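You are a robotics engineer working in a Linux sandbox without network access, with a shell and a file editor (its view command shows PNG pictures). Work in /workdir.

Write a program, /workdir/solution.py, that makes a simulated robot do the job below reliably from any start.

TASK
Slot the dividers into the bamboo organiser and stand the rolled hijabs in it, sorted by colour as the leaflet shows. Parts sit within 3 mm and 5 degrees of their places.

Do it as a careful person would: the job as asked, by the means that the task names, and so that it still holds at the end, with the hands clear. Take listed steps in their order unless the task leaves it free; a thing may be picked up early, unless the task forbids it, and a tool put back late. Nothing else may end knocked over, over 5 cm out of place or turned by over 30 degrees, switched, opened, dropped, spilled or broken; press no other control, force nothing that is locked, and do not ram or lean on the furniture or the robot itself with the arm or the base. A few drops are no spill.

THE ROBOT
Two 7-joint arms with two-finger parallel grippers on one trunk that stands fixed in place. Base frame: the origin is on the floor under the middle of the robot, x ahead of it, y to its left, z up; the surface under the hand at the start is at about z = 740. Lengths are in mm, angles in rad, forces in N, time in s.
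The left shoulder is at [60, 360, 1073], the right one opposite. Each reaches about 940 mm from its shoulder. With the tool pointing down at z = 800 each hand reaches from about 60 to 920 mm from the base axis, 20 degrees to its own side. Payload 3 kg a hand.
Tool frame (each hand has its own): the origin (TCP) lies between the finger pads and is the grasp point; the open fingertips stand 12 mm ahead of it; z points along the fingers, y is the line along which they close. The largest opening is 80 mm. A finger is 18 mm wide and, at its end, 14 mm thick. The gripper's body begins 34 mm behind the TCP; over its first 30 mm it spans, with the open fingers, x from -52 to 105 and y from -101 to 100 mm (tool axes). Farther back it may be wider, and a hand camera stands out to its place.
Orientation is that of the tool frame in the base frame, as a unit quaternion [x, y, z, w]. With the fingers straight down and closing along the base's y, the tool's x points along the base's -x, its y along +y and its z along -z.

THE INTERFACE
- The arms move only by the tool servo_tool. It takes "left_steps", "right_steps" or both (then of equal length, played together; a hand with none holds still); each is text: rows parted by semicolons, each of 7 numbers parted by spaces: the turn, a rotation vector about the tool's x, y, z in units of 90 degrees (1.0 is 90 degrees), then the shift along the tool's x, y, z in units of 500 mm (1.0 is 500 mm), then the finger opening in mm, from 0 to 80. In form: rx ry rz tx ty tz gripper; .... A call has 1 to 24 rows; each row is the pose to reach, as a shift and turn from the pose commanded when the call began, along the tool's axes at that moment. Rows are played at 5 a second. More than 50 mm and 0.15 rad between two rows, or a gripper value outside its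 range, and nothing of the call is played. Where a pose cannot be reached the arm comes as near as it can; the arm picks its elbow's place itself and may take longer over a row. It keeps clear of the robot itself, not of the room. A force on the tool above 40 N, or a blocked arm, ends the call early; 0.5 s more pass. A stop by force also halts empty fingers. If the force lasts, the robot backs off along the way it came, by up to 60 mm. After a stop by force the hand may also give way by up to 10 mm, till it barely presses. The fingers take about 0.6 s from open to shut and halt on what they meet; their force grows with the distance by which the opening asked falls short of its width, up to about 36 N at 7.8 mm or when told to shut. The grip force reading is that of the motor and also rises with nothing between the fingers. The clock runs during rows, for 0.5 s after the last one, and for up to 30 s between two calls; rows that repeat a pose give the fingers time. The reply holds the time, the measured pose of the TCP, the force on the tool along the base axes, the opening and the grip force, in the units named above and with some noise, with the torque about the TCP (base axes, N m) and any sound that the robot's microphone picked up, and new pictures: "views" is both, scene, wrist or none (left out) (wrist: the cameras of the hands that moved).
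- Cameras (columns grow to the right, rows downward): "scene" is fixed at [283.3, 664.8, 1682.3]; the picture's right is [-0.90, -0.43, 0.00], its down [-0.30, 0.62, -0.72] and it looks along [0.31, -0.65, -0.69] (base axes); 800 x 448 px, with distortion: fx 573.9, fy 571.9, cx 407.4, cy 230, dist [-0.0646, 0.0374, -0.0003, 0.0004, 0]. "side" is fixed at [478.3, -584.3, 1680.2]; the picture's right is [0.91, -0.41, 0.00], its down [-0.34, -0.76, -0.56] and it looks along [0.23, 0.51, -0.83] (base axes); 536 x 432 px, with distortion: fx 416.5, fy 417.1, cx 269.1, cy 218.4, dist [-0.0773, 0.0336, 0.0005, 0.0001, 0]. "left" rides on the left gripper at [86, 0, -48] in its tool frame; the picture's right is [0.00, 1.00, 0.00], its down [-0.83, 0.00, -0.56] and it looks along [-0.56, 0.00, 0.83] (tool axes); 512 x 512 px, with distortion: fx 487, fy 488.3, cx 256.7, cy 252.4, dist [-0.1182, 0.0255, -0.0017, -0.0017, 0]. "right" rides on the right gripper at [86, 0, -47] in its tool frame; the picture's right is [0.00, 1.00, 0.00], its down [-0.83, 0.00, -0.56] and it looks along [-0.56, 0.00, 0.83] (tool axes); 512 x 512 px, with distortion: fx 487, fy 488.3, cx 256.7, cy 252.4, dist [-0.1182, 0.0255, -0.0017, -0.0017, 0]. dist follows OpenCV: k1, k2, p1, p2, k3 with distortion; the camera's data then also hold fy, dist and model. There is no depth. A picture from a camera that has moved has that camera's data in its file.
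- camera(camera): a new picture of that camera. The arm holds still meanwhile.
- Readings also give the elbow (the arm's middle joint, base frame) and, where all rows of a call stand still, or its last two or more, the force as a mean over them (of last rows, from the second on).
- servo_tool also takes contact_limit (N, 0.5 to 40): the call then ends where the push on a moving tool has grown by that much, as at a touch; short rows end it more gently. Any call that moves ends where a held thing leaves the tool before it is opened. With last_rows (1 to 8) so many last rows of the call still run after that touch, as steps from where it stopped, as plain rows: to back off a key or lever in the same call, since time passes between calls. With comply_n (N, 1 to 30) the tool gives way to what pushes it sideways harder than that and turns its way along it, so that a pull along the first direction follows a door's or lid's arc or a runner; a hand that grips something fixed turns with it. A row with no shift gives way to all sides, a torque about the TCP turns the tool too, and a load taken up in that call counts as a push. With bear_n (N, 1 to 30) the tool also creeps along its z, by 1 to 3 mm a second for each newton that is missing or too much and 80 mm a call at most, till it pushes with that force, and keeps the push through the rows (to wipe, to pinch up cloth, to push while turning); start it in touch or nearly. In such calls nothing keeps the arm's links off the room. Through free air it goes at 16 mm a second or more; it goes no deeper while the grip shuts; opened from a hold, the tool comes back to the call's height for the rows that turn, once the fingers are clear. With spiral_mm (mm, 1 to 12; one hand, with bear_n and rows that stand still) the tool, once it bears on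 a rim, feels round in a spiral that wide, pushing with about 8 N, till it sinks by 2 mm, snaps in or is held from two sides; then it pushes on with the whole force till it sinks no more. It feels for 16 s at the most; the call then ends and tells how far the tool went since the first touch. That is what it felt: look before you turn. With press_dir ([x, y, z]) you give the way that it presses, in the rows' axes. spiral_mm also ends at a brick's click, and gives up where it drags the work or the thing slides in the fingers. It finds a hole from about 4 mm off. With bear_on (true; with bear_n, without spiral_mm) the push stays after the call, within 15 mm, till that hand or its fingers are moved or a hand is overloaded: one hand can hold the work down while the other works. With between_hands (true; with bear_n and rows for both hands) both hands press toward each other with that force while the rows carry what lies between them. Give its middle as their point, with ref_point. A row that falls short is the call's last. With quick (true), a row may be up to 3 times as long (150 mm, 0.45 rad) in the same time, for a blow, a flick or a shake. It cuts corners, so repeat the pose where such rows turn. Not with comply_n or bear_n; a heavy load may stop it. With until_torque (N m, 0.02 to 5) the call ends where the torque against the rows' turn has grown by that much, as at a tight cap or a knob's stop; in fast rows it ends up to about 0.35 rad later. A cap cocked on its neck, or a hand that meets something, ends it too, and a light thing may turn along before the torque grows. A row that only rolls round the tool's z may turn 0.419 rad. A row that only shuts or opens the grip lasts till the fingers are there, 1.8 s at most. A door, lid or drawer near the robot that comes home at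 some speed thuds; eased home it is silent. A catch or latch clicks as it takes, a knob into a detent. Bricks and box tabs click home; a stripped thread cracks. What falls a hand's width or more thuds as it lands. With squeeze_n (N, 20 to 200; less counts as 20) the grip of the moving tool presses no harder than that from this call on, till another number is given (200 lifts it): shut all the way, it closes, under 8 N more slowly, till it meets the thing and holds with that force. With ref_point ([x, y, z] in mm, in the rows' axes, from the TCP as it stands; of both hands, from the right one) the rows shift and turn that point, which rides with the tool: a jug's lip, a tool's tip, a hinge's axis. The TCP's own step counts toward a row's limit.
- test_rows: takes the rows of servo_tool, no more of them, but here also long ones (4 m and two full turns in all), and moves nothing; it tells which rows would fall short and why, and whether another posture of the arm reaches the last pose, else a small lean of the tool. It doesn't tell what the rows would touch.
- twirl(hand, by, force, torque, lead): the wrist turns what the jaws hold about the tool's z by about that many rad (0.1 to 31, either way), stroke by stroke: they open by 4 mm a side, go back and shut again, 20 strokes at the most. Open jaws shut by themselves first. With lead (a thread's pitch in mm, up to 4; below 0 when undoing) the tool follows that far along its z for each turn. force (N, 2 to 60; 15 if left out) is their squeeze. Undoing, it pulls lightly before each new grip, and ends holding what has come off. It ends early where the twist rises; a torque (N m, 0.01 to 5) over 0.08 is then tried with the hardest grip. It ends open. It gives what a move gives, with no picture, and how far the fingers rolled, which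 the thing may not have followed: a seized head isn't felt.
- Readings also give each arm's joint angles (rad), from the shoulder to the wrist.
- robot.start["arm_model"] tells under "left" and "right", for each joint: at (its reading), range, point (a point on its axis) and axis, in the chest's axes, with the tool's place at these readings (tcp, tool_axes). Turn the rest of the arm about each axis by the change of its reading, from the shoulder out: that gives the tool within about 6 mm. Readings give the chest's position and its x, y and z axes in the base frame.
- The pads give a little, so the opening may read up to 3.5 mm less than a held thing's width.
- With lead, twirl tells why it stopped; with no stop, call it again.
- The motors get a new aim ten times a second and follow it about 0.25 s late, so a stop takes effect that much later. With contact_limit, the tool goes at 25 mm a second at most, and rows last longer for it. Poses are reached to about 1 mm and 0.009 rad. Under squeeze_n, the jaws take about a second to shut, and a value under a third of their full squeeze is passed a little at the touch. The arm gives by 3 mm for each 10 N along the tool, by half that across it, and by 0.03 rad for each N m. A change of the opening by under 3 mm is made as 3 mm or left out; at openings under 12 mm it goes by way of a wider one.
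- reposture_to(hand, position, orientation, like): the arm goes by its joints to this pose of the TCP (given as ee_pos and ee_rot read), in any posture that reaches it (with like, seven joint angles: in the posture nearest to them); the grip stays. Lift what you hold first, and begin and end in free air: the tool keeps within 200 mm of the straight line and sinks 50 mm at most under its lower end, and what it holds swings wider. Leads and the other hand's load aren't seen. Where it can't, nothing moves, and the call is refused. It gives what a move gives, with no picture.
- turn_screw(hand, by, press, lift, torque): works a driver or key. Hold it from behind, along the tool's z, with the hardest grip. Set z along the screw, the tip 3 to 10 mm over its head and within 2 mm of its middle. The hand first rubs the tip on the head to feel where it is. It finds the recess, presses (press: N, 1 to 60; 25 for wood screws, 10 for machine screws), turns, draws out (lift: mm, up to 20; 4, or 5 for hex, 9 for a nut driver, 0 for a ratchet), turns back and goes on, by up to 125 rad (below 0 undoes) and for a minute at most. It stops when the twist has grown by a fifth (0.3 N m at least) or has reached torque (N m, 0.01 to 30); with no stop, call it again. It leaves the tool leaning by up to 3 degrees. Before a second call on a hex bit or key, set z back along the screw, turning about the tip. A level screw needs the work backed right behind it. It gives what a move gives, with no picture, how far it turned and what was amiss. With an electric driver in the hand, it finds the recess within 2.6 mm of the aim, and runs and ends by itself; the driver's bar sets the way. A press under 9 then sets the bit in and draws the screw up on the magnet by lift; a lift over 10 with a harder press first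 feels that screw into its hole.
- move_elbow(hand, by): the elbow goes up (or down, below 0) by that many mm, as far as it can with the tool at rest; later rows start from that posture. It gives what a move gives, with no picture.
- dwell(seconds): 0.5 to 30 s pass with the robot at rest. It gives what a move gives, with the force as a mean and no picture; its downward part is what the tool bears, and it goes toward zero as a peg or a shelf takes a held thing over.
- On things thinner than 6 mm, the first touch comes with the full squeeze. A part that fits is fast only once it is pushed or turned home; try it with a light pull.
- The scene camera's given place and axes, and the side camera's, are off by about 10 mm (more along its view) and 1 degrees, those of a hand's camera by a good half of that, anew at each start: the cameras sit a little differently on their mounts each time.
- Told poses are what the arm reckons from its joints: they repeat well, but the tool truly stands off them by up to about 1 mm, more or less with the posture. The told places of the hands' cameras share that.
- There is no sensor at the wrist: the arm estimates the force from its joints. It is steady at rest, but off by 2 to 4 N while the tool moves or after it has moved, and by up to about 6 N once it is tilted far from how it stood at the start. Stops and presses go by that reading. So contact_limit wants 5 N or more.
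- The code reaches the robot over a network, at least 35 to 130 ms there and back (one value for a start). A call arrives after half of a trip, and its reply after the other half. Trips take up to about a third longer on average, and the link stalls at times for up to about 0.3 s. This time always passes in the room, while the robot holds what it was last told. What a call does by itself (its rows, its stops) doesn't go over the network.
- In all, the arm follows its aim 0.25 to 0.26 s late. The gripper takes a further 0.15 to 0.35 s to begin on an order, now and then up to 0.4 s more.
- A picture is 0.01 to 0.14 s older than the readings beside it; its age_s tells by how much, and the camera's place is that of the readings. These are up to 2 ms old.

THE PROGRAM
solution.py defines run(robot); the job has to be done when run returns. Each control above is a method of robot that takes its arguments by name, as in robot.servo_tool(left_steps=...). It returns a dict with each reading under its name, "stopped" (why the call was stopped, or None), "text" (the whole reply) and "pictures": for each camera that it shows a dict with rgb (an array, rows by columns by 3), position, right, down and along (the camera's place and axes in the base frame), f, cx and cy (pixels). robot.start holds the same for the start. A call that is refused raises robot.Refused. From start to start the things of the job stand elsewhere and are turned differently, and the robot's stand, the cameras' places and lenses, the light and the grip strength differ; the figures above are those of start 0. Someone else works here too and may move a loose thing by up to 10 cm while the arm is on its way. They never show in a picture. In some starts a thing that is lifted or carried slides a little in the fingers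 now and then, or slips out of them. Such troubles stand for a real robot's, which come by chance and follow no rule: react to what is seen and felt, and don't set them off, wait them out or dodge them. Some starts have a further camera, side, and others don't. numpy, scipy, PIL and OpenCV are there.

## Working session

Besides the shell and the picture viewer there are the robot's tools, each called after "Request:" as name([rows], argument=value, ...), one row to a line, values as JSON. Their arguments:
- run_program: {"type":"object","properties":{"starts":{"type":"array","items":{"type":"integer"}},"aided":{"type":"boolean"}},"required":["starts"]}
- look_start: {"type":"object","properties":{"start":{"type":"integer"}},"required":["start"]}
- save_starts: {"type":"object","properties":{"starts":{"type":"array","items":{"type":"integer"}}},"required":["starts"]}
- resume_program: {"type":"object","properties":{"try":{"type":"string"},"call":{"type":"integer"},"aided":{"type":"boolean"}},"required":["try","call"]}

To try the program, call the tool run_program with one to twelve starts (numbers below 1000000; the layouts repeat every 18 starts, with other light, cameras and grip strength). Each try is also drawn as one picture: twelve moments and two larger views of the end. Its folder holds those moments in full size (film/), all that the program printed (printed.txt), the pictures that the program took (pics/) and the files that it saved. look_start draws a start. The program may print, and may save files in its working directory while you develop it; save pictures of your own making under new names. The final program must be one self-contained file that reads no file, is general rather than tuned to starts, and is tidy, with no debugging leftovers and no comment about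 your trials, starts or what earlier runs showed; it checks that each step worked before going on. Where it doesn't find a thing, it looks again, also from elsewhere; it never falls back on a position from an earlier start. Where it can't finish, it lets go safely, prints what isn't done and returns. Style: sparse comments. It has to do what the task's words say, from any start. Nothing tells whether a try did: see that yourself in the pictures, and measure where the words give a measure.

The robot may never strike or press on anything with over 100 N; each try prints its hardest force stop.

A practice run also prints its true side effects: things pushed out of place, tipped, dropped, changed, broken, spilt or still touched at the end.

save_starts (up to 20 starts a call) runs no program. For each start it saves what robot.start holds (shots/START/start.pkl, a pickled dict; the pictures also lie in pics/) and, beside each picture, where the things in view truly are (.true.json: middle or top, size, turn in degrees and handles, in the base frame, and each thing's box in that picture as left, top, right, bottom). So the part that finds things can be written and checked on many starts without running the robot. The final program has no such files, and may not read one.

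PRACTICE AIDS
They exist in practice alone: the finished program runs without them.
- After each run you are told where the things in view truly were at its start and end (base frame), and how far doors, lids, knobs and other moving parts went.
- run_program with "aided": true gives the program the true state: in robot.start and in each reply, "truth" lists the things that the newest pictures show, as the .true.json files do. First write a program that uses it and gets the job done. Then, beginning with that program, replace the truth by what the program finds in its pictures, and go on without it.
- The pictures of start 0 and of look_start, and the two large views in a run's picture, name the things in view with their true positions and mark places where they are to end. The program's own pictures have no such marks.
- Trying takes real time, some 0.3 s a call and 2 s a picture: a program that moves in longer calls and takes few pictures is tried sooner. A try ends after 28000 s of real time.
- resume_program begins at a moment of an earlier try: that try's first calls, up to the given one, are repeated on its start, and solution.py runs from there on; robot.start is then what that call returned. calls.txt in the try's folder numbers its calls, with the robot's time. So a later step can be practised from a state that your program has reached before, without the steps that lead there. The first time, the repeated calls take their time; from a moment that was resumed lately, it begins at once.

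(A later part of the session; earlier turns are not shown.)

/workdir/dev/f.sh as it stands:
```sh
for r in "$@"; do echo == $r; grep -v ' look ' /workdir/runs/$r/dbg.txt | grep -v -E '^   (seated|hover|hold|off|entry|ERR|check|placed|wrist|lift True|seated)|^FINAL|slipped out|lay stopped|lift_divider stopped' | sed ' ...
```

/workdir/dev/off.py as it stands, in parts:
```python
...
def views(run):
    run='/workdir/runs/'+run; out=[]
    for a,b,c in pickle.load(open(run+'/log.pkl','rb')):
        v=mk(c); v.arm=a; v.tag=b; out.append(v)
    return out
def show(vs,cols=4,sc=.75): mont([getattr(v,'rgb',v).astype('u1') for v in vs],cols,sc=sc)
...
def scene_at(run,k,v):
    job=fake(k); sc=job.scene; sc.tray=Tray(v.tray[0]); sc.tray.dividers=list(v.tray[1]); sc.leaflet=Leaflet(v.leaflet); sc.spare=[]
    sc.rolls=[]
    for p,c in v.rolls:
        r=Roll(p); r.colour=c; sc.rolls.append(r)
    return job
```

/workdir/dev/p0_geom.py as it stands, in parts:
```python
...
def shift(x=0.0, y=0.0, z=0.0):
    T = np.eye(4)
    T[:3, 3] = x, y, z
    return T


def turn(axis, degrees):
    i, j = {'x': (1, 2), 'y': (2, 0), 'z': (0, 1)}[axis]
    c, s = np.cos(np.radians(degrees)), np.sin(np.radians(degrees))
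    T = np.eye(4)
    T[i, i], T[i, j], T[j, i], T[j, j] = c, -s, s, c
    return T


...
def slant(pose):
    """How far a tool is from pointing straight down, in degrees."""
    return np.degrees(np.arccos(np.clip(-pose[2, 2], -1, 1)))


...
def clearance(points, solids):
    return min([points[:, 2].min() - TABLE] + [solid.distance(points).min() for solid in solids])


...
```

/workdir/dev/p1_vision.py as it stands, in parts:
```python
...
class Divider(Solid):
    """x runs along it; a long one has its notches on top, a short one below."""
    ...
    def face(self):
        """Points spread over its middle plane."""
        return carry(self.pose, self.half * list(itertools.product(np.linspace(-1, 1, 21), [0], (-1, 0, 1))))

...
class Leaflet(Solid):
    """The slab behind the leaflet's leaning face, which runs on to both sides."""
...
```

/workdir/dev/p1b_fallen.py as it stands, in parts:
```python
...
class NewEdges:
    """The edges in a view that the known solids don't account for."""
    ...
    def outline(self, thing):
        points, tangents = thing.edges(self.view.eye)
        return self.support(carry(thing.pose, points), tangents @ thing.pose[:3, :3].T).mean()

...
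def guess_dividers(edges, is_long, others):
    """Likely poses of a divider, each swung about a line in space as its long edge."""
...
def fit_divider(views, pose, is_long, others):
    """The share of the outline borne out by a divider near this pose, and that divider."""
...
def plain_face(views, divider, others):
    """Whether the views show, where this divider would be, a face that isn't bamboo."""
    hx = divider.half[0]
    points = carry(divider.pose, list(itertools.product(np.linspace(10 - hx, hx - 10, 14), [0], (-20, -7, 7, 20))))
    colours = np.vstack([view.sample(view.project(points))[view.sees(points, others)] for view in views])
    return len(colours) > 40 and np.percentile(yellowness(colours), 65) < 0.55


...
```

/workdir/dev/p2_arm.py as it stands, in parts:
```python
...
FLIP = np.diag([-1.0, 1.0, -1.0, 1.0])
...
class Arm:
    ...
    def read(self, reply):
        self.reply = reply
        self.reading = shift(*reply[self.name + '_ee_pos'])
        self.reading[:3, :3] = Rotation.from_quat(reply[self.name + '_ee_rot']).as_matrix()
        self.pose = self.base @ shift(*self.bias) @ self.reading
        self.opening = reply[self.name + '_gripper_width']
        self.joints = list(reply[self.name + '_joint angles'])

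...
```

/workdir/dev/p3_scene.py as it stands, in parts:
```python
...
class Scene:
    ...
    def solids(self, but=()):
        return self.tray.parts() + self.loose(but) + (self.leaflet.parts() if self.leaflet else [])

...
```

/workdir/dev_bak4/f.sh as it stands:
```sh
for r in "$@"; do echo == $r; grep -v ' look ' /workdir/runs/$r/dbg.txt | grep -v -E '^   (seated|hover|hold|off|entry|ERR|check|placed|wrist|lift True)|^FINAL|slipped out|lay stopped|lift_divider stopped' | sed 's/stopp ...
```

Request:
run_program(starts=[1,3,5,10,12,2,7,16], aided=false)

```text
start 1: the program ran to its end; ended at 734 s after 385 calls; force stops 0; side effects: none; picture: runs/036_start1/film.png
truly, at the start (base frame, mm): bamboo organiser middle [595.0, -25.0, 772.0], turned -92.0 degrees; long divider middle [773.0, 88.0, 775.0], turned -92.0 degrees; long divider middle [808.0, 87.0, 775.0], turned -92.0 degrees; short divider middle [742.0, -160.0, 775.0], turned -90.0 degrees; short divider middle [777.0, -160.0, 775.0], turned -90.0 degrees; short divider middle [812.0, -160.0, 775.0], turned -90.0 degrees; rolled hijab middle [592.0, -209.0, 786.0], turned 0.0 degrees; rolled hijab middle [432.0, 81.0, 786.0], turned 95.0 degrees; rolled hijab middle [604.0, -285.0, 786.0], turned -144.0 degrees; rolled hijab middle [571.0, 267.0, 786.0], turned 145.0 degrees; rolled hijab middle [699.0, 242.0, 786.0], turned 113.0 degrees; rolled hijab middle [487.0, -327.0, 786.0], turned 57.0 degrees; rolled hijab middle [724.0, 326.0, 786.0], turned 170.0 degrees; rolled hijab middle [695.0, -306.0, 786.0], turned 103.0 degrees; rolled hijab middle [416.0, -181.0, 786.0], turned -144.0 degrees; rolled hijab middle [432.0, 201.0, 786.0], turned 157.0 degrees
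truly, at the end (base frame, mm): bamboo organiser middle [594.0, -24.0, 772.0], turned -91.0 degrees; long divider middle [627.0, -25.0, 774.0], turned -91.0 degrees; long divider middle [563.0, -23.0, 774.0], turned -91.0 degrees; short divider middle [596.0, 39.0, 774.0], turned 178.0 degrees; short divider middle [595.0, -24.0, 774.0], turned 178.0 degrees; short divider middle [594.0, -89.0, 774.0], turned 179.0 degrees; rolled hijab middle [592.0, -209.0, 786.0], turned 0.0 degrees; rolled hijab middle [432.0, 81.0, 786.0], turned 95.0 degrees; rolled hijab middle [604.0, -285.0, 786.0], turned -144.0 degrees; rolled hijab middle [571.0, 267.0, 786.0], turned 145.0 degrees; rolled hijab middle [410.0, -78.0, 786.0], turned -7.0 degrees; rolled hijab middle [487.0, -327.0, 786.0], turned 57.0 degrees; rolled hijab middle [724.0, 326.0, 786.0], turned 170.0 degrees; rolled hijab middle [695.0, -306.0, 786.0], turned 103.0 degrees; rolled hijab middle [416.0, -181.0, 786.0], turned -144.0 degrees; rolled hijab middle [432.0, 201.0, 786.0], turned 157.0 degrees
  NOTE slot (False,) it slipped out of the fingers 
  NOTE slot (False,) it slipped out of the fingers 

END 733.9 729.3

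start 3: the program ran to its end; ended at 1381 s after 653 calls; force stops 0; side effects: none; picture: runs/036_start3/film.png
truly, at the start (base frame, mm): bamboo organiser middle [632.0, 27.0, 772.0], turned -87.0 degrees; long divider middle [822.0, 209.0, 775.0], turned -88.0 degrees; long divider middle [857.0, 210.0, 775.0], turned -88.0 degrees; short divider middle [792.0, -110.0, 775.0], turned -90.0 degrees; short divider middle [827.0, -110.0, 775.0], turned -90.0 degrees; short divider middle [862.0, -110.0, 775.0], turned -90.0 degrees; rolled hijab middle [596.0, -154.0, 786.0], turned 0.0 degrees; rolled hijab middle [455.0, 148.0, 786.0], turned 15.0 degrees; rolled hijab middle [602.0, -274.0, 786.0], turned -117.0 degrees; rolled hijab middle [677.0, 312.0, 786.0], turned 171.0 degrees; rolled hijab middle [743.0, 218.0, 786.0], turned 54.0 degrees; rolled hijab middle [383.0, -266.0, 786.0], turned 154.0 degrees; rolled hijab middle [760.0, 347.0, 786.0], turned 48.0 degrees; rolled hijab middle [815.0, -277.0, 786.0], turned -159.0 degrees; rolled hijab middle [431.0, -152.0, 786.0], turned -41.0 degrees; rolled hijab middle [522.0, 325.0, 786.0], turned 130.0 degrees
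truly, at the end (base frame, mm): bamboo organiser middle [616.0, 32.0, 772.0], turned -92.0 degrees; long divider middle [649.0, 31.0, 774.0], turned -92.0 degrees; long divider middle [585.0, 33.0, 774.0], turned -92.0 degrees; short divider middle [619.0, 96.0, 774.0], turned -2.0 degrees; short divider middle [617.0, 32.0, 774.0], turned -3.0 degrees; short divider middle [614.0, -32.0, 774.0], turned -2.0 degrees; rolled hijab middle [596.0, -154.0, 786.0], turned 0.0 degrees; rolled hijab middle [455.0, 148.0, 786.0], turned 15.0 degrees; rolled hijab middle [602.0, -274.0, 786.0], turned -117.0 degrees; rolled hijab middle [469.0, 242.0, 786.0], turned 134.0 degrees; rolled hijab middle [390.0, -36.0, 786.0], turned 24.0 degrees; rolled hijab middle [383.0, -266.0, 786.0], turned 154.0 degrees; rolled hijab middle [469.0, 3.0, 786.0], turned 26.0 degrees; rolled hijab middle [371.0, 101.0, 786.0], turned -115.0 degrees; rolled hijab middle [431.0, -152.0, 786.0], turned -41.0 degrees; rolled hijab middle [522.0, 325.0, 786.0], turned 130.0 degrees
  NOTE slot (False,) it had to be slid clear first 
  NOTE slot (False,) it slipped out of the fingers 

END 1380.8 1375.9

start 5: the program ran to its end; ended at 1872 s after 849 calls; force stops 0; side effects: none; picture: runs/036_start5/film.png
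truly, at the start (base frame, mm): bamboo organiser middle [650.0, 26.0, 772.0], turned -90.0 degrees; long divider middle [809.0, 149.0, 775.0], turned -86.0 degrees; long divider middle [844.0, 151.0, 775.0], turned -86.0 degrees; short divider middle [792.0, -110.0, 775.0], turned -90.0 degrees; short divider middle [827.0, -110.0, 775.0], turned -90.0 degrees; short divider middle [862.0, -110.0, 775.0], turned -90.0 degrees; rolled hijab middle [657.0, -160.0, 786.0], turned 19.0 degrees; rolled hijab middle [459.0, 93.0, 786.0], turned -112.0 degrees; rolled hijab middle [650.0, -238.0, 786.0], turned -156.0 degrees; rolled hijab middle [659.0, 318.0, 786.0], turned 174.0 degrees; rolled hijab middle [740.0, 218.0, 786.0], turned 46.0 degrees; rolled hijab middle [528.0, -299.0, 786.0], turned -6.0 degrees; rolled hijab middle [786.0, 323.0, 786.0], turned -99.0 degrees; rolled hijab middle [802.0, -260.0, 786.0], turned -147.0 degrees; rolled hijab middle [485.0, -83.0, 786.0], turned 46.0 degrees; rolled hijab middle [413.0, 172.0, 786.0], turned -97.0 degrees
truly, at the end (base frame, mm): bamboo organiser middle [650.0, 26.0, 772.0], turned -90.0 degrees; long divider middle [683.0, 26.0, 774.0], turned -90.0 degrees; long divider middle [620.0, 26.0, 774.0], turned -90.0 degrees; short divider middle [651.0, 90.0, 774.0], turned -180.0 degrees; short divider middle [651.0, 26.0, 774.0], turned 1.0 degrees; short divider middle [851.0, -73.0, 758.0], turned -73.0 degrees; rolled hijab middle [657.0, -160.0, 786.0], turned 19.0 degrees; rolled hijab middle [459.0, 93.0, 786.0], turned -112.0 degrees; rolled hijab middle [650.0, -238.0, 786.0], turned -156.0 degrees; rolled hijab middle [659.0, 318.0, 786.0], turned 174.0 degrees; rolled hijab middle [740.0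, 218.0, 786.0], turned 46.0 degrees; rolled hijab middle [528.0, -299.0, 786.0], turned -6.0 degrees; rolled hijab middle [786.0, 323.0, 786.0], turned -99.0 degrees; rolled hijab middle [453.0, 0.0, 786.0], turned -64.0 degrees; rolled hijab middle [485.0, -83.0, 786.0], turned 46.0 degrees; rolled hijab middle [413.0, 172.0, 786.0], turned -97.0 degrees
  NOTE slot (False,) it wasn't found 
Not done: slotting divider 5, standing the green hijab, standing the teal hijab, standing the blue hijab, standing the pur
END 1871.9 1867.1

start 10: the program ran to its end; ended at 892 s after 438 calls; force stops 0; side effects: none; picture: runs/036_start10/film.png
truly, at the start (base frame, mm): bamboo organiser middle [656.0, 36.0, 772.0], turned -89.0 degrees; long divider middle [817.0, 142.0, 775.0], turned -93.0 degrees; long divider middle [852.0, 140.0, 775.0], turned -93.0 degrees; short divider middle [798.0, -95.0, 775.0], turned -93.0 degrees; short divider middle [833.0, -97.0, 775.0], turned -93.0 degrees; short divider middle [868.0, -99.0, 775.0], turned -93.0 degrees; rolled hijab middle [659.0, -149.0, 786.0], turned -2.0 degrees; rolled hijab middle [518.0, 257.0, 786.0], turned -121.0 degrees; rolled hijab middle [621.0, -294.0, 786.0], turned -58.0 degrees; rolled hijab middle [620.0, 393.0, 786.0], turned -115.0 degrees; rolled hijab middle [745.0, 247.0, 786.0], turned -125.0 degrees; rolled hijab middle [436.0, -264.0, 786.0], turned -129.0 degrees; rolled hijab middle [784.0, 386.0, 786.0], turned -81.0 degrees; rolled hijab middle [708.0, -233.0, 786.0], turned 5.0 degrees; rolled hijab middle [566.0, -209.0, 786.0], turned -54.0 degrees; rolled hijab middle [522.0, 346.0, 786.0], turned -26.0 degrees
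truly, at the end (base frame, mm): bamboo organiser middle [656.0, 37.0, 772.0], turned -89.0 degrees; long divider middle [689.0, 37.0, 774.0], turned -90.0 degrees; long divider middle [625.0, 37.0, 774.0], turned -90.0 degrees; short divider middle [656.0, 101.0, 774.0], turned -180.0 degrees; short divider middle [657.0, 37.0, 774.0], turned 0.0 degrees; short divider middle [657.0, -27.0, 774.0], turned 1.0 degrees; rolled hijab middle [659.0, -149.0, 786.0], turned -2.0 degrees; rolled hijab middle [518.0, 257.0, 786.0], turned -121.0 degrees; rolled hijab middle [621.0, -294.0, 786.0], turned -58.0 degrees; rolled hijab middle [620.0, 393.0, 786.0], turned -115.0 degrees; rolled hijab middle [745.0, 247.0, 786.0], turned -125.0 degrees; rolled hijab middle [436.0, -264.0, 786.0], turned -129.0 degrees; rolled hijab middle [784.0, 386.0, 786.0], turned -81.0 degrees; rolled hijab middle [488.0, 0.0, 786.0], turned -33.0 degrees; rolled hijab middle [566.0, -209.0, 786.0], turned -54.0 degrees; rolled hijab middle [522.0, 346.0, 786.0], turned -26.0 degrees
  NOTE slot (False,) it had to be slid clear first 
  NOTE slot (False,) it slipped out of the fingers 

END 892.2 887.2

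start 12: the program ran to its end; ended at 1679 s after 679 calls; force stops 0; side effects: none; picture: runs/036_start12/film.png
truly, at the start (base frame, mm): bamboo organiser middle [581.0, -16.0, 772.0], turned -88.0 degrees; long divider middle [746.0, 176.0, 775.0], turned -94.0 degrees; long divider middle [781.0, 173.0, 775.0], turned -94.0 degrees; short divider middle [742.0, -160.0, 775.0], turned -90.0 degrees; short divider middle [777.0, -160.0, 775.0], turned -90.0 degrees; short divider middle [812.0, -160.0, 775.0], turned -90.0 degrees; rolled hijab middle [607.0, -210.0, 786.0], turned 19.0 degrees; rolled hijab middle [379.0, 210.0, 786.0], turned 142.0 degrees; rolled hijab middle [580.0, -337.0, 786.0], turned -174.0 degrees; rolled hijab middle [498.0, 192.0, 786.0], turned -29.0 degrees; rolled hijab middle [680.0, 246.0, 786.0], turned 88.0 degrees; rolled hijab middle [400.0, -151.0, 786.0], turned -121.0 degrees; rolled hijab middle [674.0, 348.0, 786.0], turned -25.0 degrees; rolled hijab middle [765.0, -316.0, 786.0], turned 82.0 degrees; rolled hijab middle [506.0, -212.0, 786.0], turned -23.0 degrees; rolled hijab middle [432.0, 297.0, 786.0], turned 91.0 degrees
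truly, at the end (base frame, mm): bamboo organiser middle [581.0, -16.0, 772.0], turned -88.0 degrees; long divider middle [615.0, -14.0, 774.0], turned -88.0 degrees; long divider middle [829.0, 187.0, 751.0], turned -97.0 degrees; short divider middle [742.0, -160.0, 775.0], turned -90.0 degrees; short divider middle [777.0, -160.0, 775.0], turned -90.0 degrees; short divider middle [812.0, -160.0, 775.0], turned -90.0 degrees; rolled hijab middle [607.0, -210.0, 786.0], turned 19.0 degrees; rolled hijab middle [379.0, 210.0, 786.0], turned 142.0 degrees; rolled hijab middle [580.0, -337.0, 786.0], turned -174.0 degrees; rolled hijab middle [498.0, 192.0, 786.0], turned -29.0 degrees; rolled hijab middle [680.0, 246.0, 786.0], turned 88.0 degrees; rolled hijab middle [400.0, -151.0, 786.0], turned -121.0 degrees; rolled hijab middle [674.0, 348.0, 786.0], turned -25.0 degrees; rolled hijab middle [765.0, -316.0, 786.0], turned 82.0 degrees; rolled hijab middle [506.0, -212.0, 786.0], turned -23.0 degrees; rolled hijab middle [432.0, 297.0, 786.0], turned 91.0 degrees
  NOTE slot (True,) it wasn't found 
Not done: slotting divider 2, slotting divider 3, slotting divider 4, slotting divider 5, standing the green hijab, standin
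END 1674.0 1678.8

start 2: the program ran to its end; ended at 757 s after 407 calls; force stops 0; side effects: none; picture: runs/036_start2/film.png
truly, at the start (base frame, mm): bamboo organiser middle [574.0, -75.0, 772.0], turned -88.0 degrees; long divider middle [783.0, 59.0, 775.0], turned -89.0 degrees; long divider middle [818.0, 60.0, 775.0], turned -89.0 degrees; short divider middle [742.0, -210.0, 775.0], turned -90.0 degrees; short divider middle [777.0, -210.0, 775.0], turned -90.0 degrees; short divider middle [812.0, -210.0, 775.0], turned -90.0 degrees; rolled hijab middle [575.0, -278.0, 786.0], turned -133.0 degrees; rolled hijab middle [410.0, 74.0, 786.0], turned -175.0 degrees; rolled hijab middle [574.0, -422.0, 786.0], turned 85.0 degrees; rolled hijab middle [610.0, 231.0, 786.0], turned -176.0 degrees; rolled hijab middle [705.0, 163.0, 786.0], turned 56.0 degrees; rolled hijab middle [497.0, -395.0, 786.0], turned -79.0 degrees; rolled hijab middle [750.0, 249.0, 786.0], turned -85.0 degrees; rolled hijab middle [733.0, -358.0, 786.0], turned 59.0 degrees; rolled hijab middle [494.0, -302.0, 786.0], turned -5.0 degrees; rolled hijab middle [492.0, 157.0, 786.0], turned 140.0 degrees
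truly, at the end (base frame, mm): bamboo organiser middle [574.0, -75.0, 772.0], turned -88.0 degrees; long divider middle [607.0, -73.0, 774.0], turned -88.0 degrees; long divider middle [543.0, -76.0, 774.0], turned 92.0 degrees; short divider middle [573.0, -10.0, 774.0], turned -177.0 degrees; short divider middle [575.0, -74.0, 774.0], turned -178.0 degrees; short divider middle [577.0, -138.0, 774.0], turned 2.0 degrees; rolled hijab middle [575.0, -278.0, 786.0], turned -133.0 degrees; rolled hijab middle [410.0, 74.0, 786.0], turned -175.0 degrees; rolled hijab middle [574.0, -422.0, 786.0], turned 85.0 degrees; rolled hijab middle [610.0, 231.0, 786.0], turned -176.0 degrees; rolled hijab middle [702.0, 164.0, 786.0], turned 55.0 degrees; rolled hijab middle [497.0, -395.0, 786.0], turned -79.0 degrees; rolled hijab middle [750.0, 249.0, 786.0], turned -85.0 degrees; rolled hijab middle [733.0, -358.0, 786.0], turned 59.0 degrees; rolled hijab middle [494.0, -302.0, 786.0], turned -5.0 degrees; rolled hijab middle [492.0, 157.0, 786.0], turned 140.0 degrees
  NOTE slot (False,) it slipped out of the fingers 
  NOTE entry failed (0, 0)

END 757.0 752.2

start 7: the program ran to its end; ended at 757 s after 389 calls; force stops 0; side effects: none; picture: runs/036_start7/film.png
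truly, at the start (base frame, mm): bamboo organiser middle [553.0, -100.0, 772.0], turned 6.0 degrees; long divider middle [762.0, 73.0, 775.0], turned -87.0 degrees; long divider middle [797.0, 75.0, 775.0], turned -87.0 degrees; short divider middle [737.0, -262.0, 775.0], turned -86.0 degrees; short divider middle [772.0, -259.0, 775.0], turned -86.0 degrees; short divider middle [807.0, -256.0, 775.0], turned -86.0 degrees; rolled hijab middle [530.0, -325.0, 786.0], turned -56.0 degrees; rolled hijab middle [395.0, 77.0, 786.0], turned -85.0 degrees; rolled hijab middle [579.0, -446.0, 786.0], turned -34.0 degrees; rolled hijab middle [613.0, 163.0, 786.0], turned -179.0 degrees; rolled hijab middle [687.0, 70.0, 786.0], turned 44.0 degrees; rolled hijab middle [478.0, -450.0, 786.0], turned -70.0 degrees; rolled hijab middle [699.0, 177.0, 786.0], turned -93.0 degrees; rolled hijab middle [740.0, -450.0, 786.0], turned -42.0 degrees; rolled hijab middle [378.0, -325.0, 786.0], turned -106.0 degrees; rolled hijab middle [522.0, 169.0, 786.0], turned 123.0 degrees
truly, at the end (base frame, mm): bamboo organiser middle [553.0, -100.0, 772.0], turned 6.0 degrees; long divider middle [549.0, -67.0, 774.0], turned 6.0 degrees; long divider middle [556.0, -131.0, 774.0], turned 6.0 degrees; short divider middle [489.0, -106.0, 774.0], turned -84.0 degrees; short divider middle [553.0, -100.0, 774.0], turned -84.0 degrees; short divider middle [616.0, -92.0, 774.0], turned 96.0 degrees; rolled hijab middle [530.0, -325.0, 786.0], turned -56.0 degrees; rolled hijab middle [395.0, 77.0, 786.0], turned -85.0 degrees; rolled hijab middle [579.0, -446.0, 786.0], turned -34.0 degrees; rolled hijab middle [613.0, 163.0, 786.0], turned -179.0 degrees; rolled hijab middle [687.0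, 70.0, 786.0], turned 44.0 degrees; rolled hijab middle [478.0, -450.0, 786.0], turned -70.0 degrees; rolled hijab middle [699.0, 177.0, 786.0], turned -93.0 degrees; rolled hijab middle [740.0, -450.0, 786.0], turned -42.0 degrees; rolled hijab middle [378.0, -325.0, 786.0], turned -106.0 degrees; rolled hijab middle [522.0, 169.0, 786.0], turned 123.0 degrees
  NOTE slot (False,) it slipped out of the fingers 
  NOTE slot (False,) it slipped out of the fingers 

END 756.5 752.2

start 16: the program ran to its end; ended at 1196 s after 554 calls; force stops 0; side effects: none; picture: runs/036_start16/film.png
truly, at the start (base frame, mm): bamboo organiser middle [596.0, 34.0, 772.0], turned -91.0 degrees; long divider middle [765.0, 141.0, 775.0], turned -79.0 degrees; long divider middle [800.0, 148.0, 775.0], turned -79.0 degrees; short divider middle [742.0, -110.0, 775.0], turned -90.0 degrees; short divider middle [777.0, -110.0, 775.0], turned -90.0 degrees; short divider middle [812.0, -110.0, 775.0], turned -90.0 degrees; rolled hijab middle [612.0, -152.0, 786.0], turned 8.0 degrees; rolled hijab middle [531.0, 264.0, 786.0], turned -89.0 degrees; rolled hijab middle [607.0, -240.0, 786.0], turned -140.0 degrees; rolled hijab middle [459.0, 392.0, 786.0], turned 68.0 degrees; rolled hijab middle [687.0, 220.0, 786.0], turned 44.0 degrees; rolled hijab middle [417.0, -249.0, 786.0], turned 174.0 degrees; rolled hijab middle [725.0, 386.0, 786.0], turned -94.0 degrees; rolled hijab middle [713.0, -279.0, 786.0], turned -55.0 degrees; rolled hijab middle [416.0, -140.0, 786.0], turned 123.0 degrees; rolled hijab middle [366.0, 156.0, 786.0], turned 44.0 degrees
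truly, at the end (base frame, mm): bamboo organiser middle [589.0, 30.0, 772.0], turned -89.0 degrees; long divider middle [622.0, 31.0, 774.0], turned 91.0 degrees; long divider middle [557.0, 30.0, 774.0], turned -89.0 degrees; short divider middle [588.0, 95.0, 774.0], turned -179.0 degrees; short divider middle [590.0, 30.0, 774.0], turned 1.0 degrees; short divider middle [591.0, -33.0, 774.0], turned -179.0 degrees; rolled hijab middle [612.0, -152.0, 786.0], turned 8.0 degrees; rolled hijab middle [531.0, 264.0, 786.0], turned -89.0 degrees; rolled hijab middle [607.0, -240.0, 786.0], turned -140.0 degrees; rolled hijab middle [459.0, 392.0, 786.0], turned 68.0 degrees; rolled hijab middle [430.0, 62.0, 786.0], turned 34.0 degrees; rolled hijab middle [417.0, -249.0, 786.0], turned 174.0 degrees; rolled hijab middle [725.0, 386.0, 786.0], turned -94.0 degrees; rolled hijab middle [713.0, -279.0, 786.0], turned -55.0 degrees; rolled hijab middle [416.0, -140.0, 786.0], turned 123.0 degrees; rolled hijab middle [366.0, 156.0, 786.0], turned 44.0 degrees
  NOTE slot (False,) it wasn't found 
  NOTE slot (False,) it had to be slid clear first 

END 1191.5 1196.1
```

```bash
cd /workdir; for s in 5 12; do echo == $s; sh dev/f.sh 036_start$s | awk '/FORCED/{buf=""} {buf=buf $0 "\n"} END{printf "%s",buf}' | grep -v -E "^   touch|Not done" | cut -c1-135 | head -14; done; sh dev/f.sh 036_start3 | grep -v -E "^   touch|!! call" | cut -c1-110 | head -42
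```

```text
== 5
   FORCED 4 2 [ 828.4 -161.8  912.1]
   found [813.9 -95.6 760.4] 90
   lift False [813.9 -95.6 760.4] 90 right 13.0 None [ 0.  -1.  -0.1] 48.0
   edges 56.7 [-1.4 -1.4 -0.7]
   found [820.6 -74.8 758. ] 90
   lift False [820.6 -74.8 758. ] 90 right 17.0 None [ 0.  -1.  -0.1] 64.0
   edges 0.0 [-1.1 -0.4 10. ]
  NOTE slot (False,) the grip missed it 
   found [842.3 -71.1 757.7] 91
   slide right 27.2 [ 848.5 -102.4  768.6] [-22.2 -33.3   0. ]
  !! call 507 right slide stopped: touch [ 845.8 -102.6  772.7] [0.1, 1.1, 1.2] 0.0  [0.017, 1.292, 0.527, 0.986, -0.792, 0.679, -
   slid [-23.7 -28.6   2.4] [-2.0, 7.8, 9.2]
  NOTE slot (False,) it had to be slid clear first 
   found [818.8 -87.  757.4] 92
== 12
   FORCED 1 1 [778.6 158.4 882. ]
      9   NOTE slot (True,) it wasn't found 
== 036_start3
   FORCED 0 1 [821.9 224.7 911.4]
   found [840.3 208.4 779.3] 41
   slide left 22.9 [839.2 240.4 793.2] [-1.3 40.   0. ]
   slid [-1.8 37.6  0.2] [-2.2, -4.2, 4.8]
  NOTE slot (True,) it had to be slid clear first 
   found [845.5 239.6 779.5] 41
   lift False [845.5 239.6 779.5] 41 left 35.0 51 [-0.3  0.  -0.9] -106.0
   FORCED 1 2 [839.5 276.5 912.1]
   found [793.4 195.7 754.7] 110
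   lift False [793.4 195.7 754.7] 110 left 13.3 None [ 0.  -1.   0.1] -16.0
   edges 29.3 [-0.1  0.3 11.7]
  NOTE slot (True,) the grip missed it 
   found [780.6 197.6 742.5] 90
   lift False [780.6 197.6 742.5] 90 left 16.3 None [ 0.  1. -0.] 112.0
   edges 57.1 [ 2.2 -0.7  4.9]
   FORCED 2 1 [ 792.2 -112.1  912. ]
   found [ 768.5 -111.9  769.8] 67
   slide right 21.4 [ 768.5 -111.9  783.8] [ -0.2 -40.    0. ]
   slid [  0.2 -38.3 -11.2] [-2.0, 1.8, 6.5]
  NOTE slot (False,) it had to be slid clear first 
   found [ 767.9 -139.5  753.9] 114
   lift False [ 767.9 -139.5  753.9] 114 right 15.4 None [-0.  -1.   0.1] 48.0
   edges 0.0 [-0.9 -1.2  8.3]
  NOTE slot (False,) the grip missed it 
   found [ 758.2 -138.5  751.5] 90
   lift False [ 758.2 -138.5  751.5] 90 right 12.8 None [ 0.  1. -0.] -80.0
   edges 57.1 [-0.2 -1.3  5.7]
   FORCED 3 1 [ 822.8 -111.6  911.7]
   found [ 760.6 -104.1  754. ] 110
   lift False [ 760.6 -104.1  754. ] 110 right 14.6 None [-0.  -1.   0.1] 64.0
   edges 28.4 [ 0.8  1.8 13.7]
  NOTE slot (False,) the grip missed it 
   found [ 751.8 -102.1  751.7] 109
   lift False [ 751.8 -102.1  751.7] 109 right 18.1 None [0.3 1.  0.1] -32.0
   edges 26.4 [ 1.  -2.8 17.1]
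  NOTE slot (False,) the grip missed it 
   found [ 744.7 -101.1  742.5] 90
   slide right 17.3 [ 739.7 -164.9  756.4] [ -5.9 -74.8   0. ]
   slid [ -5.3 -74.4  -0.1] [0.3, 1.3, 6.5]
  NOTE slot (False,) it had to be slid clear first 
   found [ 739.3 -176.4  742.3] 90
```

```bash
cd /workdir; sh dev/f.sh 036_start5 | awk '/FORCED/{buf=""} {buf=buf $0 "\n"} END{printf "%s",buf}' | grep -v -E "^   touch|Not done|!! call" | cut -c1-135 | tail -n +13 | head -16; cat > /tmp/h.py <<'E'
exec(open('/workdir/dev/off.py').read())
ims=[]
for run in ('035_start12','036_start12'):
    V=views(run); c={'035_start12':(825,147,751),'036_start12':(829,187,751)}[run]
    i=max(i for i,v in enumerate(V) if v.tag=='pinch'); vs=V[i+2:i+7]
    v=vs[0]; job=scene_at('',12,v); sc=job.scene
    if run[2]=='5': sc.leaflet=Leaflet(v.leaflet@shift(y=-80))
    others=sc.solids()
    edges=[NewEdges(view, others) for view in vs]
    G=guess_dividers(edges,True,others)
    print(run,[v.tag for v in vs],len(G))
    for s,pose in G[:6]:
        for flip in (0,180):
            share,d=fit_divider(vs,pose@turn('x',flip),True,others)
            print('  ',round(s,2),pose[:3,3],round(slant(pose@FLIP)),plain_face(vs,Divider(pose,True),others),'->',round(share,2),d.at,round(slant(d.pose@FLIP)),round(clearance(d.face(),others),1),round(np.mean([e.outline(d) for e in edges]),2))
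    ims+=vs
show(ims,5,.6)
E
python3 /tmp/h.py; sed -n '/^class NewEdges/,/^def fit_divider/p' dev/p1b_fallen.py
```

```text
   found [818.8 -87.  757.4] 92
   lift False [818.8 -87.  757.4] 92 right 16.4 None [ 0.  -1.  -0.1] 16.0
   edges 0.0 [ 0.3 -2.1  9. ]
  NOTE slot (False,) the grip missed it 
      5   NOTE slot (False,) it wasn't found 
035_start12 ['view', 'view', 'view', 'view', 'view'] 40
   1.47 [824.   147.11 751.8 ] 107 True -> 0.92 [823.77 147.4  751.31] 109 -5.0 0.6
   1.47 [824.   147.11 751.8 ] 107 True -> 0.72 [823.73 147.35 751.38] 71 -4.9 0.43
   1.41 [823.29 145.88 753.17] 107 True -> 0.92 [823.76 147.4  751.32] 109 -5.0 0.6
   1.41 [823.29 145.88 753.17] 107 True -> 0.72 [823.73 147.35 751.39] 71 -4.9 0.43
   1.39 [824.19 147.07 752.81] 103 True -> 0.92 [823.77 147.4  751.31] 109 -5.0 0.6
   1.39 [824.19 147.07 752.81] 103 True -> 0.72 [823.73 147.35 751.39] 71 -4.9 0.43
   1.29 [825.18 146.59 750.17] 103 True -> 0.92 [823.77 147.4  751.31] 109 -5.0 0.6
   1.29 [825.18 146.59 750.17] 103 True -> 0.72 [823.73 147.35 751.38] 71 -4.9 0.43
   0.93 [822.76 147.14 748.02] 91 True -> 0.66 [825.98 147.   749.23] 100 -6.7 0.49
   0.93 [822.76 147.14 748.02] 91 True -> 0.46 [824.75 147.35 752.31] 83 -3.5 0.35
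   0.8 [822.9  143.89 754.76] 99 True -> 0.66 [822.13 147.14 753.06] 108 -3.2 0.53
   0.8 [822.9  143.89 754.76] 99 True -> 0.5 [821.7  145.31 753.76] 73 -2.5 0.36
036_start12 ['view', 'view', 'view', 'view', 'view'] 40
   1.37 [827.99 187.37 752.4 ] 107 True -> 0.9 [827.63 187.48 751.12] 108 -25.3 0.56
   1.37 [827.99 187.37 752.4 ] 107 True -> 0.69 [827.59 187.4  751.18] 72 -25.2 0.41
   1.33 [828.06 187.14 752.58] 103 True -> 0.9 [827.63 187.48 751.12] 108 -25.3 0.56
   1.33 [828.06 187.14 752.58] 103 True -> 0.69 [827.59 187.41 751.18] 72 -25.2 0.41
   1.19 [829.08 186.75 749.42] 103 True -> 0.9 [827.63 187.48 751.12] 108 -25.3 0.56
   1.19 [829.08 186.75 749.42] 103 True -> 0.69 [827.59 187.4  751.17] 72 -25.2 0.41
   1.16 [827.4  185.64 752.15] 103 True -> 0.9 [827.63 187.48 751.12] 108 -25.3 0.56
   1.16 [827.4  185.64 752.15] 103 True -> 0.69 [827.59 187.41 751.18] 72 -25.2 0.41
   1.1 [827.48 183.86 753.29] 103 True -> 0.9 [827.63 187.48 751.12] 108 -25.3 0.56
   1.1 [827.48 183.86 753.29] 103 True -> 0.69 [827.59 187.39 751.17] 72 -25.1 0.41
   1.04 [825.79 185.54 754.15] 103 True -> 0.9 [827.63 187.48 751.12] 108 -25.3 0.56
   1.04 [825.79 185.54 754.15] 103 True -> 0.69 [827.59 187.4  751.18] 72 -25.2 0.41
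class NewEdges:
    """The edges in a view that the known solids don't account for."""

    def __init__(self, view, solids):
        self.view, size = view, view.rgb.shape[1::-1]
        pixels = np.stack(np.meshgrid(*(np.arange(0.5, n, 2) for n in size)), -1)
        rays = view.rays(pixels)
        table = (view.eye[2] - TABLE) / np.maximum(-rays[:, 2], 0.1)
        ends = view.eye + rays * table[:, None]
        depth = table * np.min([np.minimum(s.entry(view.eye, ends), 1) for s in solids + view.blockers], 0)
        depth = depth.reshape(pixels.shape[:2]).astype(np.float32)
        known = cv2.dilate(np.float32(np.abs(cv2.Laplacian(depth, -1)) > 0.5), np.ones((3, 3)))
        self.known, self.depth = (cv2.resize(image, size) for image in (known, depth))
        self.field = cv2.GaussianBlur(edge_vectors(view.rgb, 0.8), (0, 0), 1.5)

    def support(self, points, tangents):
        """How strong a new edge runs along each point's tangent; a low constant where none could show."""
        view, pixels = self.view, self.view.project(points)
        clear = np.linalg.norm(points - view.eye, axis=-1) < view.sample(pixels, self.depth) + 5
        clear &= view.sample(pixels, self.known) < 0.5
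        return np.where(clear, edge_support(view, self.field, points, tangents), 0.1)

    def outline(self, thing):
        points, tangents = thing.edges(self.view.eye)
        return self.support(carry(thing.pose, points), tangents @ thing.pose[:3, :3].T).mean()

    def segments(self):
        """The straight ones, each as the two rays to its ends."""
        detector, rgb = cv2.createLineSegmentDetector(), self.view.rgb
        found = [detector.detect(np.clip(picture, 0, 255).astype(np.uint8))[0]
                 for picture in (16 * np.sqrt(rgb.mean(2)), 90 + 130 * yellowness(rgb))]
        ends = np.vstack([f.reshape(-1, 2, 2) for f in found if f is not None] + [[[(0, 0), (99, 0)]]])
        known = self.view.sample(np.linspace(ends[:, 0], ends[:, 1], 12), self.known).mean(0)
        fresh = (np.linalg.norm(ends[:, 0] - ends[:, 1], axis=1) > 45) & (known < 0.75)
        return self.view.rays(np.vstack([ends[fresh], ends[-1:]])).reshape(-1, 2, 3)


def find_lines(edges, others):
    """Straight edges in space that the views agree on, and that belong to nothing known."""
    lines = []
    for (a, fan_a), (b, fan_b) in itertools.permutations([(e.view, e.segments()) for e in edges], 2):
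        normal_a, normal_b = (unit(np.cross(fan[:, 0], fan[:, 1])) for fan in (fan_a, fan_b))
        depth = (normal_b @ (b.eye - a.eye))[:, None] / (np.einsum('bk,aek->abe', normal_b, fan_a) + 1e-9)
        ends = a.eye + fan_a[:, None] * depth[..., None]
        sight, middle = unit(ends.mean(2) - b.eye), unit(fan_b.sum(1))
        lines.append(ends[(np.abs(normal_a @ normal_b.T) < 0.97) & (np.abs(ends[..., 2] - TABLE - 75) < 78).all(2)
                          & ((sight * middle).sum(2) > (fan_b[:, 0] * middle).sum(1))])
    lines = np.vstack(lines)
    if not len(lines):
        return []
    length = np.linalg.norm(lines[:, 1] - lines[:, 0], axis=1)
    points = lines[:, :1] + (lines[:, 1:] - lines[:, :1]) * np.linspace(0.05, 0.95, 12)[:, None]
    tangents = unit(lines[:, 1:] - lines[:, :1])
    score = np.mean([e.support(points, tangents).mean(1) for e in edges], 0) - 0.1
    known = np.min([solid.distance(points) for solid in others], 0).max(1) < 2.5
    score *= length ** 0.25 * (length < 265) * ~known
    chosen = []
    while len(chosen) < 40 and score.max() > 0:
        best = score.argmax()
        chosen.append(lines[best])
        off = np.linalg.norm(np.cross(lines - lines[best, 0], tangents[best]), axis=2).max(1)
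        score[(off < 3.5) & (np.linalg.norm((lines - lines[best]).mean(1), axis=1) < 130)] = 0
    return chosen


def guess_dividers(edges, is_long, others):
    """Likely poses of a divider, each swung about a line in space as its long edge."""
    model = Divider(np.eye(4), is_long)
    hx, _, hz = model.half
    swings, slides = np.radians(np.arange(0, 360, 4.0)), span(hx, 2.0)
    guesses = []
    for a, b in find_lines(edges, others):
        x = unit(b - a)
        level = unit(np.cross(x, (0.01, 0, 1)))
        across = np.cos(swings)[:, None] * level + np.sin(swings)[:, None] * np.cross(x, level)

        def support(along, out, tangents):
            points = (a + b) / 2 + along[:, None, None] * x + out[:, None] * across[:, None, None]
            return np.mean([e.support(points, tangents) for e in edges], 0)

        along = span(2 * hx + 4, 2.0)
        sides = ndimage.uniform_filter1d(support(along, np.array([0, 2 * hz]), x).mean(2), int(hx), axis=1)
        ribs = support(along, np.arange(6, 2 * hz, 9), across[:, None, None])

        def at(values, offset):
            return values[:, np.searchsorted(along, slides + offset - 1)]

        score = at(sides, 0) + (at(ribs.mean(2), -hx) + at(ribs.mean(2), hx)) / 2
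        notches = [np.mean([at(half.mean(2), n + side) for n in model.notches for side in (-2, 2)], 0)
                   for half in (ribs[..., :3], ribs[..., 3:])]
        score = score + 0.7 * np.array(notches)
        far, swing, slide = np.unravel_index(score.argmax(), score.shape)
        z = across[swing] * model.notched_edge * (1 if far else -1)
        pose = shift(*(a + b) / 2 + slides[slide] * x + hz * across[swing])
        pose[:3, :3] = np.c_[x, np.cross(z, x), z]
        guesses.append((score.max(), pose))
    return sorted(guesses, key=lambda guess: -guess[0])


def fit_divider(views, pose, is_long, others):
```

View /workdir/pics/a.png

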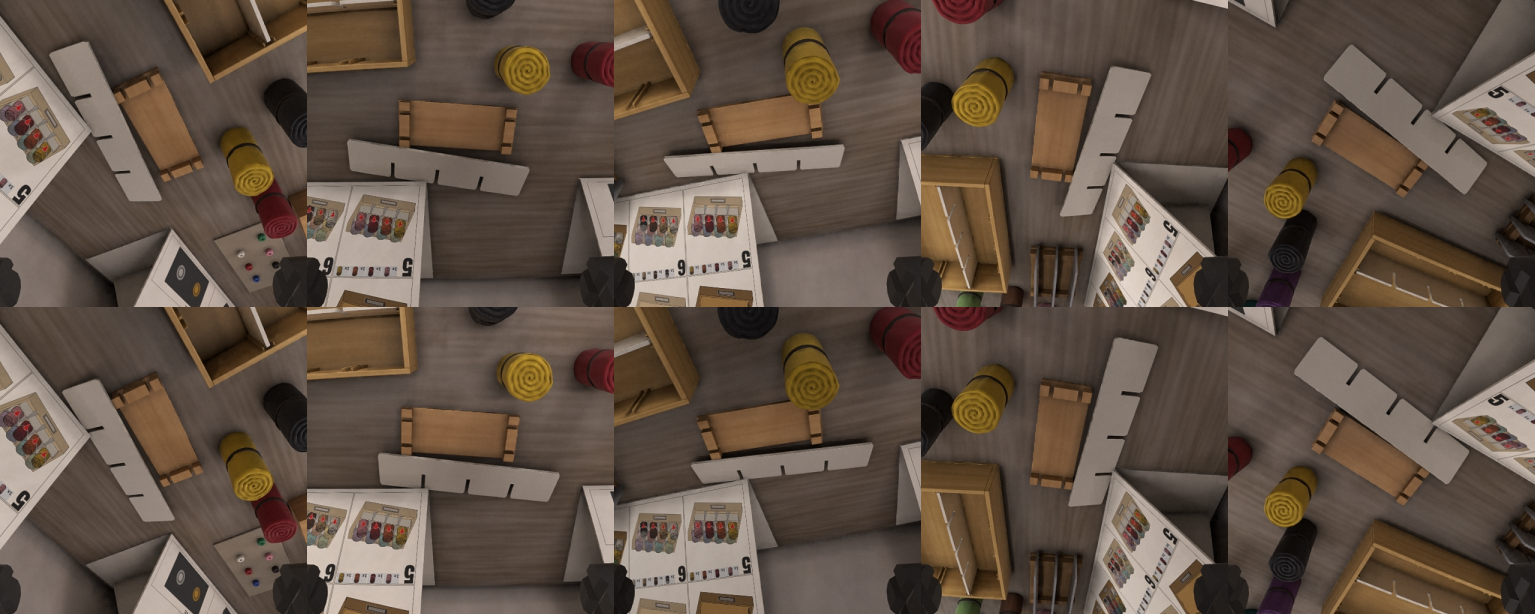

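```bash
cd /workdir; ls; cat mk.sh; wc -l dev/p*.py; grep -n "flank\|def obstacles\|others" dev/p*.py | head -60
```

```text
__pycache__
dev
dev_bak1
dev_bak2
dev_bak3
dev_bak4
lay.py
mk.sh
pics
runs
shots
solution.py
start0
cd /workdir/dev
if [ -z "$1" ]; then cat p0_geom.py p1_vision.py p1b_fallen.py p2_arm.py p3_scene.py p4_job.py | grep -v "^ *print('  " > ../solution.py
else cat p0_geom.py p1_vision.py p1b_fallen.py p2_arm.py p3_scene.py p4_job.py $1 > ../solution.py; fi
python3 -m py_compile ../solution.py && wc -l ../solution.py
   253 dev/p0_geom.py
   421 dev/p1_vision.py
   229 dev/p1b_fallen.py
   238 dev/p2_arm.py
   139 dev/p3_scene.py
   838 dev/p4_job.py
  2118 total
dev/p0_geom.py:204:    def sees(self, points, others=(), border=6):
dev/p0_geom.py:207:        for solid in [*self.blockers, *others]:
dev/p1_vision.py:104:        flanks = [Solid(self.pose @ shift(y=s * (LEAFLET_HALF + 550)), (50, 400, 400)) for s in (-1, 1)]
dev/p1_vision.py:105:        return [Solid(self.pose, (50, LEAFLET_HALF + 8, 400))] + flanks
dev/p1_vision.py:108:def visible_edges(view, thing, others):
dev/p1_vision.py:110:    seen = view.sees(carry(thing.pose, points), others)
dev/p1_vision.py:114:def search_edges(views, thing, ranges, others=()):
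dev/p1_vision.py:119:        points, tangents = visible_edges(view, thing, others)
dev/p1_vision.py:136:def match_edges(view, thing, others, reach):
dev/p1_vision.py:137:    points, tangents = visible_edges(view, thing, others)
dev/p1_vision.py:153:def fit_edges(views, thing, slack, others=(), reaches=(3.5, 2.5)):
dev/p1_vision.py:160:        matches = [match_edges(view, thing, others, reach) for view in views]
dev/p1_vision.py:271:def label_evidence(views, tray, others):
dev/p1_vision.py:281:            seen = [p[view.sees(p, others)] for p in patches]
dev/p1_vision.py:315:def find_racked(views, is_long, taken, others):
dev/p1_vision.py:322:            search_edges(views, divider, {0: span(8, 1), 1: span(3, 0.5), 5: span(0.02, 0.01)}, others + found)
dev/p1_vision.py:323:            share, visible = fit_edges(views, divider, FLAT, others + found)
dev/p1_vision.py:335:def fit_top_edge(view, divider, leeway, others):
dev/p1_vision.py:337:    search_edges([view], divider, {1: span(leeway, 0.5), 5: span(leeway / 300, 0.005)}, others)
dev/p1_vision.py:338:    return fit_edges([view], divider, (0, 5, 0, 0, 0, 0.05), others)
dev/p1b_fallen.py:26:def guess_rolls(views, typical, others, near, count):
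dev/p1b_fallen.py:36:        seen[seen] = view.sees(points[seen], others)
dev/p1b_fallen.py:41:    filled[np.min([points[:, 2] - TABLE] + [solid.distance(points) for solid in others], 0) < -1] = -0.15
dev/p1b_fallen.py:59:def fit_roll(views, pose, others):
dev/p1b_fallen.py:64:        search_edges(views, roll, {0: grid, 1: grid, 2: grid, 3: tilts, 4: tilts}, others)
dev/p1b_fallen.py:65:    share, visible = fit_edges(views, roll, (4, 4, 4, 0.08, 0.08, 0), others)
dev/p1b_fallen.py:81:def find_fallen_roll(views, typical, others, near):
dev/p1b_fallen.py:82:    fits = [(filled, *fit_roll(views, pose, others))
dev/p1b_fallen.py:83:            for filled, pose in guess_rolls(views, typical, others, near, 4) if filled > 0.07]
dev/p1b_fallen.py:138:def find_lines(edges, others):
dev/p1b_fallen.py:155:    known = np.min([solid.distance(points) for solid in others], 0).max(1) < 2.5
dev/p1b_fallen.py:166:def guess_dividers(edges, is_long, others):
dev/p1b_fallen.py:172:    for a, b in find_lines(edges, others):
dev/p1b_fallen.py:200:def fit_divider(views, pose, is_long, others):
dev/p1b_fallen.py:204:                                  4: span(0.03, 0.01), 5: span(0.03, 0.01)}, others)
dev/p1b_fallen.py:205:    search_edges(views, divider, {0: span(8, 0.5)}, others)
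dev/p1b_fallen.py:206:    share, visible = fit_edges(views, divider, (3, 3, 3, 0.08, 0.03, 0.03), others)
dev/p1b_fallen.py:210:def plain_face(views, divider, others):
dev/p1b_fallen.py:214:    colours = np.vstack([view.sample(view.project(points))[view.sees(points, others)] for view in views])
dev/p1b_fallen.py:218:def find_fallen_divider(views, is_long, others):
dev/p1b_fallen.py:219:    edges, poses, fits = [NewEdges(view, others) for view in views], [], []
dev/p1b_fallen.py:220:    for _, pose in guess_dividers(edges, is_long, others):
dev/p1b_fallen.py:222:                and plain_face(views, Divider(pose, is_long), others)):
dev/p1b_fallen.py:225:        share, divider = fit_divider(views, pose @ turn('x', flip), is_long, others)
dev/p1b_fallen.py:226:        if share > 0.76 and clearance(divider.face(), others) > -8 and plain_face(views, divider, others):
dev/p3_scene.py:29:    def obstacles(self, but=()):
dev/p3_scene.py:125:        divider, others = Divider(seat, is_long), self.solids()
dev/p3_scene.py:126:        search_edges(views, divider, {1: span(2, 0.5), 2: span(16, 0.5), 4: span(0.06, 0.01)}, others)
dev/p3_scene.py:127:        share, visible = fit_edges(views, divider, (0, 2, 5, 0, 0.05, 0.01), others, reaches=(5, 2.5))
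dev/p4_job.py:428:        others = self.scene.rolls + self.scene.tray.parts() + hand_solids(other.pose, other.opening)
dev/p4_job.py:429:        share, visible = fit_top_edge(view, divider, min(opening, 32) / 3, others)
dev/p4_job.py:529:        view, others = taker.look(), hand_solids(arm.pose, arm.opening)
dev/p4_job.py:531:        shares, visible = np.transpose([fit_top_edge(view, guess, 5, others) for guess in swung])
dev/p4_job.py:551:        others = scene.solids([divider])
dev/p4_job.py:554:                                           4: wide * span(0.07, 0.005)}, others)
dev/p4_job.py:555:        share, _ = fit_edges([view], divider, (5, 0, 5, 0, 0.06, 0), others)
```

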